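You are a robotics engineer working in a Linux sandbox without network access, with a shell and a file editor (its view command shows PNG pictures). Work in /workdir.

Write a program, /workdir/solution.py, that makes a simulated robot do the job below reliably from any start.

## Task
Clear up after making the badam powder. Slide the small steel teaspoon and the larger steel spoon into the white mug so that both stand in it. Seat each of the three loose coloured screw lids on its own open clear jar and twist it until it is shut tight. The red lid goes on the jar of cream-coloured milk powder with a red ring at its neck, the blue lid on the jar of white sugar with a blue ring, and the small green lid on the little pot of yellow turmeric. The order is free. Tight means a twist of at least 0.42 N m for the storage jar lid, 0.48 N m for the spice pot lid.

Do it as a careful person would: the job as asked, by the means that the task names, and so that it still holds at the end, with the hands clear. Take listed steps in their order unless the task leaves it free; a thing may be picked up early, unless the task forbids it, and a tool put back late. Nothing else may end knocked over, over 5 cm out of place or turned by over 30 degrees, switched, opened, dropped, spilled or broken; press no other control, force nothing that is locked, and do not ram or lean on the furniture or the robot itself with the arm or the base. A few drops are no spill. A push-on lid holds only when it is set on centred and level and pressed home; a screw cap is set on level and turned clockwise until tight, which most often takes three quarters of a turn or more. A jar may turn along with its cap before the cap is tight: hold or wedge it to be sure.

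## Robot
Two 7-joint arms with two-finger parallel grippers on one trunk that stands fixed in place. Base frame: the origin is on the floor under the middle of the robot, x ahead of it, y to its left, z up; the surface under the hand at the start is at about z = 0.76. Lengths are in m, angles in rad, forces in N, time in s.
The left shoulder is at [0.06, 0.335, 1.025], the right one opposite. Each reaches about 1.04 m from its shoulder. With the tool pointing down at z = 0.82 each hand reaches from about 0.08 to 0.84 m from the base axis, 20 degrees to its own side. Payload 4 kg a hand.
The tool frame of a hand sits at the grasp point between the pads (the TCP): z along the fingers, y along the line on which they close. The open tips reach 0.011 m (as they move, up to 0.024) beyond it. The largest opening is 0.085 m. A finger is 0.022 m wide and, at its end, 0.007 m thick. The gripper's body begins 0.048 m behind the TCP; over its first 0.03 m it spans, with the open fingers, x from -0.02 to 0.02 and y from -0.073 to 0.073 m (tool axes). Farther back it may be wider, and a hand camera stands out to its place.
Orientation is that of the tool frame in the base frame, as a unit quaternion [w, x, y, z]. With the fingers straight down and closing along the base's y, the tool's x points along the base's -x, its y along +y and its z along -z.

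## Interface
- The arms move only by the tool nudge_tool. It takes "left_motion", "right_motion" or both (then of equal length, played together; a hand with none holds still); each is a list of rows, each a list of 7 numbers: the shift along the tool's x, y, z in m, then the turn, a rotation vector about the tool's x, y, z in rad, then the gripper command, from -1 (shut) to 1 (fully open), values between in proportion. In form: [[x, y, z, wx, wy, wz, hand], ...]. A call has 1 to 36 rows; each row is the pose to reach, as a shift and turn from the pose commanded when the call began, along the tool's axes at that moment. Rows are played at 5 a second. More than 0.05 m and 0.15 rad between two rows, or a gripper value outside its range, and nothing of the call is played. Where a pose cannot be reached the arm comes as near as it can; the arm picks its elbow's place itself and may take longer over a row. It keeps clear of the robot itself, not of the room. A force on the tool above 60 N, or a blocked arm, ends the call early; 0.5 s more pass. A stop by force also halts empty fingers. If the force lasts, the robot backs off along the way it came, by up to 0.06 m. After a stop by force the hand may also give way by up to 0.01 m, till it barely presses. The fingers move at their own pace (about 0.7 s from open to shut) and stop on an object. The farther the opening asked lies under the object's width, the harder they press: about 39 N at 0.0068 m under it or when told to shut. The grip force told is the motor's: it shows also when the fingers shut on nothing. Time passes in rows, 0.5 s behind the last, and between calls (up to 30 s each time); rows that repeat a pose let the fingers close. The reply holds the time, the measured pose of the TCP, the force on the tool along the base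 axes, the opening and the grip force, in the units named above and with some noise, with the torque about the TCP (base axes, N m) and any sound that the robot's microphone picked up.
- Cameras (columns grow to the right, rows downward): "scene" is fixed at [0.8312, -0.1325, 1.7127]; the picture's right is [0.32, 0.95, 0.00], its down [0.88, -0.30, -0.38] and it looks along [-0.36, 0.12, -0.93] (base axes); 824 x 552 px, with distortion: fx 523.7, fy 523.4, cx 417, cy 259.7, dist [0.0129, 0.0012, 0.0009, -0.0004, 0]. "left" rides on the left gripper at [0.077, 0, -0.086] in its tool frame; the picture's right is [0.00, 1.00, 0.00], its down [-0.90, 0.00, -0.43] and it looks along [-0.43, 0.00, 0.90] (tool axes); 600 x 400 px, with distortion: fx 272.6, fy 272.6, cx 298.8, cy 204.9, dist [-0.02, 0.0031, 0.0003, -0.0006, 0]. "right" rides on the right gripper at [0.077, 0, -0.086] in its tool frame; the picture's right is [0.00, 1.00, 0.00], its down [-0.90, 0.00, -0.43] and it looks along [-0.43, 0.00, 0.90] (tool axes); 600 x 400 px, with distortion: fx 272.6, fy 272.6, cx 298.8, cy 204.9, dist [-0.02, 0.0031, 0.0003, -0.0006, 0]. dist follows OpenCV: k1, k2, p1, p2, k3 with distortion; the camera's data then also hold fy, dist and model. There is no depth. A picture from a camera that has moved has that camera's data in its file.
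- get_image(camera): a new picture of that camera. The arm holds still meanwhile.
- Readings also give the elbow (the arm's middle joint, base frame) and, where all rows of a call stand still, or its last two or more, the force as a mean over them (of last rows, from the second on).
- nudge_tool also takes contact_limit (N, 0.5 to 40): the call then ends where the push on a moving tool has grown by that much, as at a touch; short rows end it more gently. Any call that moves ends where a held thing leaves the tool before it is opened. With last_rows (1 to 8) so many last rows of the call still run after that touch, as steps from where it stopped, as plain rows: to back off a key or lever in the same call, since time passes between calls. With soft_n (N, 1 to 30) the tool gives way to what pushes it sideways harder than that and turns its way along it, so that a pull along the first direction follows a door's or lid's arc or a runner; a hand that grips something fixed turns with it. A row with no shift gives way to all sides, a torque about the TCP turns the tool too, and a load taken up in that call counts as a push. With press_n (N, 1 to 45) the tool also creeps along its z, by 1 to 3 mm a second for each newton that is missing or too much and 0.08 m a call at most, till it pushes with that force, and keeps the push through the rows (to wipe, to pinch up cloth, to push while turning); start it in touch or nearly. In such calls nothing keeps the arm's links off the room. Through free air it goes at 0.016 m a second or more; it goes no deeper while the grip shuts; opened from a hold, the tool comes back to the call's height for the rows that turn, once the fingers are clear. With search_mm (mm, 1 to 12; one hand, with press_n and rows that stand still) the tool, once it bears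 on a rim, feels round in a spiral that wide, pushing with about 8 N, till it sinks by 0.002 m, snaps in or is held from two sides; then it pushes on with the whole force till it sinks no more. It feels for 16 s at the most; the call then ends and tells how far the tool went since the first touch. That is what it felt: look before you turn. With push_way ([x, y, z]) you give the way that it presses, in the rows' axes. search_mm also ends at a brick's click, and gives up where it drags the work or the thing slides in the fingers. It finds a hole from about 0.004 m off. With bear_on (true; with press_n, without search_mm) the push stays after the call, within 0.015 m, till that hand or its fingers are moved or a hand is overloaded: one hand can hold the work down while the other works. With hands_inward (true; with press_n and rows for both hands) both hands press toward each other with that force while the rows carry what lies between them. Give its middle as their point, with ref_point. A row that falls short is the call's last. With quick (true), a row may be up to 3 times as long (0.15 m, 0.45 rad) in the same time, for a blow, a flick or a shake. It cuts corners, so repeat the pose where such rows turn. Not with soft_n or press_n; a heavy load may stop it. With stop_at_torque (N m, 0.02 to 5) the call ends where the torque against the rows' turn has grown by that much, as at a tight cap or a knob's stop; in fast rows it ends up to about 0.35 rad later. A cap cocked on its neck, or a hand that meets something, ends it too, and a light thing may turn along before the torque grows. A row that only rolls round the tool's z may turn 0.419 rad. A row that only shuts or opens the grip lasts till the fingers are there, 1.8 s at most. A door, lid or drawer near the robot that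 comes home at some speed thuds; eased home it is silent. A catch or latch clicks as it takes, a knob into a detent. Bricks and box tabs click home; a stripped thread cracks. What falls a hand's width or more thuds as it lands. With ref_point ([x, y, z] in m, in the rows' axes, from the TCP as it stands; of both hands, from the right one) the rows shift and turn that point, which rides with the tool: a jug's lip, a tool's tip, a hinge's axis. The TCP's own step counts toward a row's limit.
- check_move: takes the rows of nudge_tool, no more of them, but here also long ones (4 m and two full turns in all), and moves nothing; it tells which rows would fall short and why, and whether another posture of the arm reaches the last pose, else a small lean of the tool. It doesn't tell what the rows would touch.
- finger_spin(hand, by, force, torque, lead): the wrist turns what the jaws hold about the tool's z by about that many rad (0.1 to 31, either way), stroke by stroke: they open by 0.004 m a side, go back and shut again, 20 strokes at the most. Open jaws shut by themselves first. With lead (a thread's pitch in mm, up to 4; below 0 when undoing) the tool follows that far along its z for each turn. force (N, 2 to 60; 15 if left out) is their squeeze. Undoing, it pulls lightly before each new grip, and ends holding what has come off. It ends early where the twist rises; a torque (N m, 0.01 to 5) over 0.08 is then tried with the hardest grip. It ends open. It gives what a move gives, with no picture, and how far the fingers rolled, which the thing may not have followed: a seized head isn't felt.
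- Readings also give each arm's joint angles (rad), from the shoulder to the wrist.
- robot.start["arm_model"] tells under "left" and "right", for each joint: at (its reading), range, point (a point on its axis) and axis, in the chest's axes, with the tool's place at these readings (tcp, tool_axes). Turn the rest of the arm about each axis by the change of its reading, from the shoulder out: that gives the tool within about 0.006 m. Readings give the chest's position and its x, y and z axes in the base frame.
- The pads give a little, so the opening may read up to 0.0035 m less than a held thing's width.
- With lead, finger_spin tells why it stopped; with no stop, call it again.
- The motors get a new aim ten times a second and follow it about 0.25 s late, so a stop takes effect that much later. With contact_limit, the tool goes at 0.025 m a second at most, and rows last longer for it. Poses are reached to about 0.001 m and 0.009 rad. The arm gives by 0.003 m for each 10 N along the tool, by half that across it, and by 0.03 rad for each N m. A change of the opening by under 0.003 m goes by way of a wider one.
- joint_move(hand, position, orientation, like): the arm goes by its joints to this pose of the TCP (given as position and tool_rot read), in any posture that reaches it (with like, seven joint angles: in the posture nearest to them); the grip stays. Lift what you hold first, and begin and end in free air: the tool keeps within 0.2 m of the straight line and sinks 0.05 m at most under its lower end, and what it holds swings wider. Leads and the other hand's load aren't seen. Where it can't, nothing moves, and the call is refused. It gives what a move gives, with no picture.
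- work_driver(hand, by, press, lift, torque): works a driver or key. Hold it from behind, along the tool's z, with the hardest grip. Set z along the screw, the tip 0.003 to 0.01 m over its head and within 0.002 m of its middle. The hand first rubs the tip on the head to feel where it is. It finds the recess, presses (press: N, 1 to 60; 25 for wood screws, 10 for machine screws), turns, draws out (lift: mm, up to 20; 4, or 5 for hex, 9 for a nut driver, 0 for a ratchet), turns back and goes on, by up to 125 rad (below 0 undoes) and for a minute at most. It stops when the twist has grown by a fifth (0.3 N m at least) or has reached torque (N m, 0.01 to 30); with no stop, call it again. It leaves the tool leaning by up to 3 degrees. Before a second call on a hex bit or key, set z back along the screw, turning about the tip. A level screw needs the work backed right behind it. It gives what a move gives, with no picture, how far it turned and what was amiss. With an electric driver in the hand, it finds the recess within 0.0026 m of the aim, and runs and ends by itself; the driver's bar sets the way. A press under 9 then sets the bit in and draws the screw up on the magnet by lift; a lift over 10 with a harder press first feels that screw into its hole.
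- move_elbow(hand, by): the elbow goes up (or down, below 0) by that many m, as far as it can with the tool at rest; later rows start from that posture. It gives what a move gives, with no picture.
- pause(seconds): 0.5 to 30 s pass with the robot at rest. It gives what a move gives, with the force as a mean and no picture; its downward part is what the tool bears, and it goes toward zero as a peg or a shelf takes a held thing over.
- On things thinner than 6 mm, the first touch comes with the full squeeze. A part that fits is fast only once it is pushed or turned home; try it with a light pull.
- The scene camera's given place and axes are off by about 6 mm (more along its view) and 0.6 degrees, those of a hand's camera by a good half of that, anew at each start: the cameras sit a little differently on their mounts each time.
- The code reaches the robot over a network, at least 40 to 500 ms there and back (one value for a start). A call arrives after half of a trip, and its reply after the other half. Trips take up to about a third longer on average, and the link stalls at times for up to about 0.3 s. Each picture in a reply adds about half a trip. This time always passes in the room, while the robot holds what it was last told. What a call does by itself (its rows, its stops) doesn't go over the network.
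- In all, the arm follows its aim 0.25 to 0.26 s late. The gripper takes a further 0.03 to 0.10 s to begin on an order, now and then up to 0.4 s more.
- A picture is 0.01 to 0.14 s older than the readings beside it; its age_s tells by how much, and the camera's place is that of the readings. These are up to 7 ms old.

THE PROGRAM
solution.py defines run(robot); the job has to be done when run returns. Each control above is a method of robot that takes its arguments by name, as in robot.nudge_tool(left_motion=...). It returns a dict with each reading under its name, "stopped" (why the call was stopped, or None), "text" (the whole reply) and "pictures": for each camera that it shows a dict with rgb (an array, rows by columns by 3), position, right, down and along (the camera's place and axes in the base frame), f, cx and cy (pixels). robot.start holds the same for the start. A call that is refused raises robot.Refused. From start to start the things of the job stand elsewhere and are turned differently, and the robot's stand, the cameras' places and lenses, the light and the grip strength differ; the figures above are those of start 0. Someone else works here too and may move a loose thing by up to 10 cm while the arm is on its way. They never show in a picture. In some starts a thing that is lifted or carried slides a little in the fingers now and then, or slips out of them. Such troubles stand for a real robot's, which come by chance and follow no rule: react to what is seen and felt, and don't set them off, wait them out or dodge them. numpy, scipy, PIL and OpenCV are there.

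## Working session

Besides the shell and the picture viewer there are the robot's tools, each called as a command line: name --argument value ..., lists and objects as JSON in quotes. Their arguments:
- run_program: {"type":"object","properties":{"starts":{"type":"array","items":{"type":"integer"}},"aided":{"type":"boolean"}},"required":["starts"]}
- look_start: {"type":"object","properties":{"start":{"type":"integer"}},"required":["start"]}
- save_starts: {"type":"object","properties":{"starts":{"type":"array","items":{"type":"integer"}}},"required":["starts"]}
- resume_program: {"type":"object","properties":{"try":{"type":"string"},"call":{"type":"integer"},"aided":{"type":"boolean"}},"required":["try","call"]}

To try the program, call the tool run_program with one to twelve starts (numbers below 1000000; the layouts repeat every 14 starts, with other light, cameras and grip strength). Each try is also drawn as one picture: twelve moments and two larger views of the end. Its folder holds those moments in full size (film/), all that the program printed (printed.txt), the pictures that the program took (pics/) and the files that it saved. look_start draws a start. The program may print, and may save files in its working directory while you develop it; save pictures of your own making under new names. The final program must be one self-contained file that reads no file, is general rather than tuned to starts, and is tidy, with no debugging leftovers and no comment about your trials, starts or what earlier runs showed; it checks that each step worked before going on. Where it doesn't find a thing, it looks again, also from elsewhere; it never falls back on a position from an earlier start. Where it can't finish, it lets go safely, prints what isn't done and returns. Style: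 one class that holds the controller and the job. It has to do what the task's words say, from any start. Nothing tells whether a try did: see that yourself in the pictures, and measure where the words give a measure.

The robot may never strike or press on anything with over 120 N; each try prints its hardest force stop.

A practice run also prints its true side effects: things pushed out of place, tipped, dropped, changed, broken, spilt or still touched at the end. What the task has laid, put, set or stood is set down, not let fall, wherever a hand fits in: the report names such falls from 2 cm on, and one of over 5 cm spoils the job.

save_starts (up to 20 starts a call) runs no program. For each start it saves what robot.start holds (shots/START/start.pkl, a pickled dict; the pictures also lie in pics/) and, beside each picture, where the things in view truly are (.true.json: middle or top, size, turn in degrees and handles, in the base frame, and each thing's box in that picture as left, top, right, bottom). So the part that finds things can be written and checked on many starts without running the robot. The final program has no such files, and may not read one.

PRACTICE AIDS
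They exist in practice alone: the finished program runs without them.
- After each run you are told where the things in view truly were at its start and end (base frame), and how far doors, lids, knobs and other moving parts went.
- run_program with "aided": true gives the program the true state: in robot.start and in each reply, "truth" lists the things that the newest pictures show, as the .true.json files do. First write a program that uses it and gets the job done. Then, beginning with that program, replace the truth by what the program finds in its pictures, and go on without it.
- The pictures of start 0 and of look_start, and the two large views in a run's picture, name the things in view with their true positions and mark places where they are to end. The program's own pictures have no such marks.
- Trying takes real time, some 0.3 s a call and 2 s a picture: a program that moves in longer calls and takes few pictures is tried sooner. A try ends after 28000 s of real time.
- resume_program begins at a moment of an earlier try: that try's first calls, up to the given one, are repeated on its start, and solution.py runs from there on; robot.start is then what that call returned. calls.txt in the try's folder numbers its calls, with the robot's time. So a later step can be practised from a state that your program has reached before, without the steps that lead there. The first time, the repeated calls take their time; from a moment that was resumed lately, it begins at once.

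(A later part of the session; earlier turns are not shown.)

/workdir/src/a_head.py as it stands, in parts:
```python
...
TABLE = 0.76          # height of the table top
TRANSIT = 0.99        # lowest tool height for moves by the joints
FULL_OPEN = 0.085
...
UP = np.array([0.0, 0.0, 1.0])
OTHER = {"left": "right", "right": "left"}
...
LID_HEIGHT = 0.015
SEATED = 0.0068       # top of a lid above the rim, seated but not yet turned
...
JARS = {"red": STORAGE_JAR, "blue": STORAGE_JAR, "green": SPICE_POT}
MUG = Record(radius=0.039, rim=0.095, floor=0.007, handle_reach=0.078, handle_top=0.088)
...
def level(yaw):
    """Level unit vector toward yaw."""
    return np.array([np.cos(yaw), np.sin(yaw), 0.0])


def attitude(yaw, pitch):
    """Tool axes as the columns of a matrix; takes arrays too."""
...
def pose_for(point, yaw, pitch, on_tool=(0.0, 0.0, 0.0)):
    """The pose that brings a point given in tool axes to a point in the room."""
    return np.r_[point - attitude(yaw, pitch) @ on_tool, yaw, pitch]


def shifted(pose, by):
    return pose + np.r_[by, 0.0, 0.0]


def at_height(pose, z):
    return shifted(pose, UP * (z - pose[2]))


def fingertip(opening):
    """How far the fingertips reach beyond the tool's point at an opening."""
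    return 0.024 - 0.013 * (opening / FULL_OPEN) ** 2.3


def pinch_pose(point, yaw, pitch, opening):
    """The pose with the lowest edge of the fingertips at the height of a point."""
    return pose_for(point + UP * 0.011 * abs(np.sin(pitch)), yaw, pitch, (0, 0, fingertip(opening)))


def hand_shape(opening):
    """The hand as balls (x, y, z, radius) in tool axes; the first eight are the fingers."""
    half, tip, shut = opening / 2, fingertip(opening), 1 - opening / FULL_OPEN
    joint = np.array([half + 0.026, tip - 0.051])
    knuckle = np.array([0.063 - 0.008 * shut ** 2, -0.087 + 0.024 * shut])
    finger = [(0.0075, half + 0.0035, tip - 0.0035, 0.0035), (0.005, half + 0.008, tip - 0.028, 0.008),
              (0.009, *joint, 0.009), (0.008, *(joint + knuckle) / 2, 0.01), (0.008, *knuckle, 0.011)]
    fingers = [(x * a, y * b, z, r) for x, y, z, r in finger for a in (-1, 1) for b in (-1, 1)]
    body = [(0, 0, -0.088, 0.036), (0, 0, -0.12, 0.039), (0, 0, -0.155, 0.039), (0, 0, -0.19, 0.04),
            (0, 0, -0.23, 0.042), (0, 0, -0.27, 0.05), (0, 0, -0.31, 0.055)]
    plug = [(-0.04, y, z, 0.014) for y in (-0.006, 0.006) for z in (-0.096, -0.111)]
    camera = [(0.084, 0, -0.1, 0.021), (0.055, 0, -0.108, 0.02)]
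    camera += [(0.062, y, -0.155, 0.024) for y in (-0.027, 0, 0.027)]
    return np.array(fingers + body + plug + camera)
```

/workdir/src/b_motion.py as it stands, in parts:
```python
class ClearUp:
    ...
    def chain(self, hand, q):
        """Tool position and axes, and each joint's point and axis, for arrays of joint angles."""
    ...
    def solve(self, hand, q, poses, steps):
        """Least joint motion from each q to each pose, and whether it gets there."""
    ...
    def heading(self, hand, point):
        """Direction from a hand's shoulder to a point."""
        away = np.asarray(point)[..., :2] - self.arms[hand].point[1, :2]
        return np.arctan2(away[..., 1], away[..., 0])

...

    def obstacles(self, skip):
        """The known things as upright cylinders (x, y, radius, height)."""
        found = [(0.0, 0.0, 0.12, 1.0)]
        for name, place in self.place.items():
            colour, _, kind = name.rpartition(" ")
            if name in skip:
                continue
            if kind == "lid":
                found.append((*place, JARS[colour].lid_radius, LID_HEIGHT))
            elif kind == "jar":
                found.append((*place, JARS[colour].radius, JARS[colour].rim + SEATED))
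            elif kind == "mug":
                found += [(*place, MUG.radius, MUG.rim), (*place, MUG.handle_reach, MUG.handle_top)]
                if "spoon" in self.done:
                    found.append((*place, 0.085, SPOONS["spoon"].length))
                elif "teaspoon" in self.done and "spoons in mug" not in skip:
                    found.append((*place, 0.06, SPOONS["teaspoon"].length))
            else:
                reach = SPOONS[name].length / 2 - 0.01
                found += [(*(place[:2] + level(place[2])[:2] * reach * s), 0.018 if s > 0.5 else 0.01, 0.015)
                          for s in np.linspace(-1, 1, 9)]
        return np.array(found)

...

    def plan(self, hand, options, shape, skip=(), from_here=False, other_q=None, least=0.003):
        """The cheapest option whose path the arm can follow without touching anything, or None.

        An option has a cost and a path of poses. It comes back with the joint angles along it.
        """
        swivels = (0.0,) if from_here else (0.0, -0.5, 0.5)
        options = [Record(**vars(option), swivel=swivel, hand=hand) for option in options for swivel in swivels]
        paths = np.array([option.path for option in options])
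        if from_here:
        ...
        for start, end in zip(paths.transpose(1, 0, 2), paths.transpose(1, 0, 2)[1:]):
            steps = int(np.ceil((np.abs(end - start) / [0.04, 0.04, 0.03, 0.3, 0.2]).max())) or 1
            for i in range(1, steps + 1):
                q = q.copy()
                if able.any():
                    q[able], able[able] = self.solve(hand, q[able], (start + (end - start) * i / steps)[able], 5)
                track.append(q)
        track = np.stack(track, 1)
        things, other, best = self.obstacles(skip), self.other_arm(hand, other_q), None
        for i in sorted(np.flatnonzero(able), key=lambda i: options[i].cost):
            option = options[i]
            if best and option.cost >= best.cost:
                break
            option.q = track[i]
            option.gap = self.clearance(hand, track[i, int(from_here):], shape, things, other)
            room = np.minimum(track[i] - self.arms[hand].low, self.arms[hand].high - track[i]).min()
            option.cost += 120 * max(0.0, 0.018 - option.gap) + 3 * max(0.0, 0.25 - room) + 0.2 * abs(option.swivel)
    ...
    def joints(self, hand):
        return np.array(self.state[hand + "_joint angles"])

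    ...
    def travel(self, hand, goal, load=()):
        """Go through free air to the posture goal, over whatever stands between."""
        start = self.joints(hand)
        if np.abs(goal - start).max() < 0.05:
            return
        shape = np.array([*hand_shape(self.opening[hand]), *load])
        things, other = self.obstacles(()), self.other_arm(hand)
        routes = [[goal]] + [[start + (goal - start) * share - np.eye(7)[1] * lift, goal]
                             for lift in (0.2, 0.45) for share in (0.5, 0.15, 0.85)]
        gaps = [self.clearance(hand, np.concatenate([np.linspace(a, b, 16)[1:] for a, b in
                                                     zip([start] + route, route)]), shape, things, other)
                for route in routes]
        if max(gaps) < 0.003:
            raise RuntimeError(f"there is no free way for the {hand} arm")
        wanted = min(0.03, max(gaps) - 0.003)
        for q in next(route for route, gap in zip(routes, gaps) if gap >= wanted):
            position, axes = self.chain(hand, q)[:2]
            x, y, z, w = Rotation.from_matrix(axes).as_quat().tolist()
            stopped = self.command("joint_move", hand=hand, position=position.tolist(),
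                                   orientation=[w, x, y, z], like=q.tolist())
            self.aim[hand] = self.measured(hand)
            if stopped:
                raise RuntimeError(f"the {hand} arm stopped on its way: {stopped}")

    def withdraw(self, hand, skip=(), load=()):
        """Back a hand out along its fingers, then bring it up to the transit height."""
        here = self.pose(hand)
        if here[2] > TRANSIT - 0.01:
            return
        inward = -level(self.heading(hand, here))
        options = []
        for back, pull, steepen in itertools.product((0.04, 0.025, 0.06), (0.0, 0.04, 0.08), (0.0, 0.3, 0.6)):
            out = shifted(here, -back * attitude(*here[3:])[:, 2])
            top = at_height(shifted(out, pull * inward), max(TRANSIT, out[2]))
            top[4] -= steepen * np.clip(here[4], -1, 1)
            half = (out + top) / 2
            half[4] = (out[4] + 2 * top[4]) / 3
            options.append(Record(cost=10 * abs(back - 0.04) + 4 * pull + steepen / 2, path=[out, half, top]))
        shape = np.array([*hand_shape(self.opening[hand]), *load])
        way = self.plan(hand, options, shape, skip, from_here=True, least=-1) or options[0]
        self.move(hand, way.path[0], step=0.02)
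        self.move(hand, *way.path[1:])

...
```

```bash
cd /workdir && python3 - <<'E'
import re
a=open('src/a_head.py').read()
a=a[:a.index('def hand_shape')]+'''def hand_shape(opening, load=()):
    """The hand and its load as balls in tool axes: x, y, z, radius, and 1 if it is meant to touch."""
    half, tip, shut = opening / 2, fingertip(opening), 1 - opening / FULL_OPEN
    joint = np.array([half + 0.026, tip - 0.051])
    knuckle = np.array([0.063 - 0.008 * shut ** 2, -0.087 + 0.024 * shut])
    finger = [(0.0075, half + 0.0035, tip - 0.0035, 0.0035, 1), (0.005, half + 0.008, tip - 0.028, 0.008, 1),
              (0.009, *joint, 0.009, 0), (0.008, *(joint + knuckle) / 2, 0.01, 0), (0.008, *knuckle, 0.011, 0)]
    fingers = [(x * a, y * b, *rest) for x, y, *rest in finger for a in (-1, 1) for b in (-1, 1)]
    body = [(0, 0, -0.088, 0.036), (0, 0, -0.12, 0.039), (0, 0, -0.155, 0.039), (0, 0, -0.19, 0.04),
            (0, 0, -0.23, 0.042), (0, 0, -0.27, 0.05), (0, 0, -0.31, 0.055)]
    plug = [(-0.04, y, z, 0.014) for y in (-0.006, 0.006) for z in (-0.096, -0.111)]
    camera = [(0.084, 0, -0.1, 0.021), (0.055, 0, -0.108, 0.02)]
    camera += [(0.062, y, -0.155, 0.024) for y in (-0.027, 0, 0.027)]
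    return np.array(fingers + [(*ball, 0) for ball in body + plug + camera] + [(*ball, 1) for ball in load])


'''
open('src/a_head.py','w').write(a)
b=open('src/b_motion.py').read()
i=b.index('    def obstacles'); j=b.index('    def plan(')
b=b[:i]+'''    def obstacles(self, touch=()):
        """The known things as upright cylinders: x, y, radius, height, and 1 if they may be touched."""
        found = [(0.0, 0.0, 0.12, 1.0, 0)]
        for name, place in self.place.items():
            colour, _, kind = name.rpartition(" ")
            if kind == "lid":
                parts = [(place, JARS[colour].lid_radius, LID_HEIGHT)]
            elif kind == "jar":
                parts = [(place, JARS[colour].radius, JARS[colour].rim + SEATED)]
            elif kind == "mug":
                parts = [(place, MUG.radius, MUG.rim), (place, MUG.handle_reach, MUG.handle_top)]
                if "mug" not in touch:
                    parts += [(place, 0.4 * SPOONS[spoon].length, 0.92 * SPOONS[spoon].length)
                              for spoon in SPOONS if spoon in self.done]
            else:
                half = level(place[2])[:2] * (SPOONS[name].length / 2 - 0.01)
                parts = [(place[:2] + half * s, 0.018 if s > 0.5 else 0.009, 0.015) for s in np.linspace(-1, 1, 9)]
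            found += [(*middle, radius, height, name in touch) for middle, radius, height in parts]
        return np.array(found)

    def balls(self, hand, q, shape):
        """The balls that cover a hand and its arm at each row of q, as hand_shape lists them."""
        tcp, axes, points, _ = self.chain(hand, q)
        share = np.linspace(0, 1, 6)[:, None]
        links = [points[:, None, a] * (1 - share) + points[:, None, b] * share for a, b in ((1, 3), (3, 5))]
        on_hand = tcp[:, None] + shape[:, :3] @ axes.transpose(0, 2, 1)
        sizes = np.r_[shape[:, 3:], np.tile([0.056, 0], (12, 1))]
        return np.c_[np.concatenate([on_hand] + links, 1).reshape(-1, 3), np.tile(sizes, (len(q), 1))]

    def other_arm(self, hand):
        other = OTHER[hand]
        return self.balls(other, self.joints(other)[None], hand_shape(self.opening[other]))

    def clearance(self, hand, q, shape, things, other):
        """Least gap, over the rows of q, to the table, the things and the other arm's balls."""
        balls = self.balls(hand, q, shape)
        radii, touches = balls[:, 3:4], balls[:, 4:]
        beside = cdist(balls[:, :2], things[:, :2]) - things[:, 2]
        above = balls[:, 2:3] - TABLE - things[:, 3]
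        gap = np.where((beside > 0) & (above > 0), np.hypot(beside, above), np.maximum(beside, above))
        return min((balls[:, 2:3] - radii - TABLE + touches).min(), (gap - radii + touches * things[:, 4]).min(),
                   (cdist(balls[:, :3], other[:, :3]) - radii - other[:, 3]).min())

'''+b[j:]
b=b.replace("def plan(self, hand, options, shape, skip=(), from_here=False, other_q=None, least=0.003):","def plan(self, hand, options, shape, touch=(), from_here=False, other=None, least=0.003):")
b=b.replace("things, other, best = self.obstacles(skip), self.other_arm(hand, other_q), None","things, other, best = self.obstacles(touch), self.other_arm(hand) if other is None else other, None")
b=b.replace("""        shape = np.array([*hand_shape(self.opening[hand]), *load])
        things, other = self.obstacles(()), self.other_arm(hand)
""","""        shape, things, other = hand_shape(self.opening[hand], load), self.obstacles(), self.other_arm(hand)
""")
b=b.replace("def withdraw(self, hand, skip=(), load=()):","def withdraw(self, hand, touch=()):")
b=b.replace("""        shape = np.array([*hand_shape(self.opening[hand]), *load])
        way = self.plan(hand, options, shape, skip, from_here=True, least=-1) or options[0]
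""","""        way = self.plan(hand, options, hand_shape(self.opening[hand]), touch, from_here=True, least=-1) or options[0]
""")
open('src/b_motion.py','w').write(b)
E
cat > src/d_job.py <<'E'
    # ------------------------------------------------------------------ lids

    @staticmethod
    def lid_on_tool(jar, pitch):
        """Where the middle of a lid's top lies, in tool axes, when it is gripped at a pitch."""
        grip = pinch_pose(UP * 0.0015, 0.0, pitch, 2 * jar.lid_radius)
        return (UP * LID_HEIGHT - grip[:3]) @ attitude(0.0, pitch)

    def plan_capping(self, hand, colour, pitches, holding=False):
        """How a hand fetches a lid, shows its jar to the camera, seats it and turns one stroke.

        A far jar takes a leaning hand and shorter strokes.
        """
        jar = JARS[colour]
        seat = np.r_[self.place[colour + " jar"], TABLE + jar.rim + SEATED]
        options = []
        for pitch, sweep, middle in itertools.product(pitches, (2.7, 1.8, 1.3), (0.0, -0.5, 0.5)):
            on_tool = self.lid_on_tool(jar, pitch)
            yaw = self.heading(hand, seat) + middle + sweep / 2
            aside = at_height(np.r_[seat - (0.04 + jar.lid_radius) * level(yaw), 0, 0], TABLE + CARRY)
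            view = pose_for(aside[:3], yaw, pitch, on_tool)
            stroke = [pose_for(seat, yaw - sweep * share, pitch, on_tool) for share in (0, 0.5, 1)]
            capping = [view, at_height(stroke[0], stroke[0][2] + 0.03), *stroke, shifted(stroke[-1], UP * 0.02)]
            for pick_turn in (0.0,) if holding else (0.0, -0.6, 0.6, -1.2, 1.2, -1.9, -2.6):
                fetch = []
                if not holding:
                    lid = np.r_[self.place[colour + " lid"], TABLE + LID_HEIGHT]
                    grip = pose_for(lid, yaw + pick_turn, pitch, on_tool)
                    fetch = [at_height(grip, TRANSIT), grip, at_height(grip, view[2])]
                cost = 4 * pitch + 0.5 * (2.7 - sweep) + 0.4 * abs(middle) + 0.15 * abs(pick_turn)
                options.append(Record(cost=cost, path=fetch + capping, view=view, yaw=yaw, pitch=pitch, sweep=sweep,
                                      pick_yaw=yaw + pick_turn))
        return self.plan(hand, options, hand_shape(jar.lid_opening), [colour + " lid", colour + " jar"], holding)

    def plan_hold(self, colour, capping):
        """How the free hand comes in from the side and pinches the jar under the capping hand."""
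        jar, hand = JARS[colour], OTHER[capping.hand]
        axis = np.r_[self.place[colour + " jar"], TABLE + jar.hold_height]
        options = []
        for swing, steep, flatten in itertools.product((0, -0.15, 0.15, -0.3, 0.3, -0.5, 0.5, -0.7, 0.7),
                                                       (0.0, 0.25), (0.0, 0.08)):
            yaw, pitch = self.heading(hand, axis) + swing, jar.hold_pitch - flatten
            legs = [(0.13, TRANSIT - axis[2], 0.95 - steep), (0.1, 0.075, 1.15 - steep),
                    (jar.radius + 0.025, 0.012, pitch - 0.1 - steep / 2), (jar.radius + 0.002, 0.0, pitch),
                    (jar.hold_short, 0.0, pitch)]
            path = [np.r_[axis - short * level(yaw) + rise * UP, yaw, lean] for short, rise, lean in legs]
            options.append(Record(cost=1.5 * abs(swing) + steep + 5 * flatten, path=path))
        seat = np.r_[axis[:2], TABLE + jar.rim + SEATED]
        stroke = np.array([pose_for(seat, capping.yaw - capping.sweep * share, capping.pitch,
                                    self.lid_on_tool(jar, capping.pitch)) for share in np.linspace(0, 1, 7)])
        q = self.solve(capping.hand, np.tile(capping.q[-4], (len(stroke), 1)), stroke[:1].repeat(len(stroke), 0), 25)[0]
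        other = self.balls(capping.hand, q[:1], hand_shape(2 * jar.lid_radius))
        return self.plan(hand, options, hand_shape(FULL_OPEN), [colour + " jar"], other=other)

E
echo
```

```text
(no output)
```

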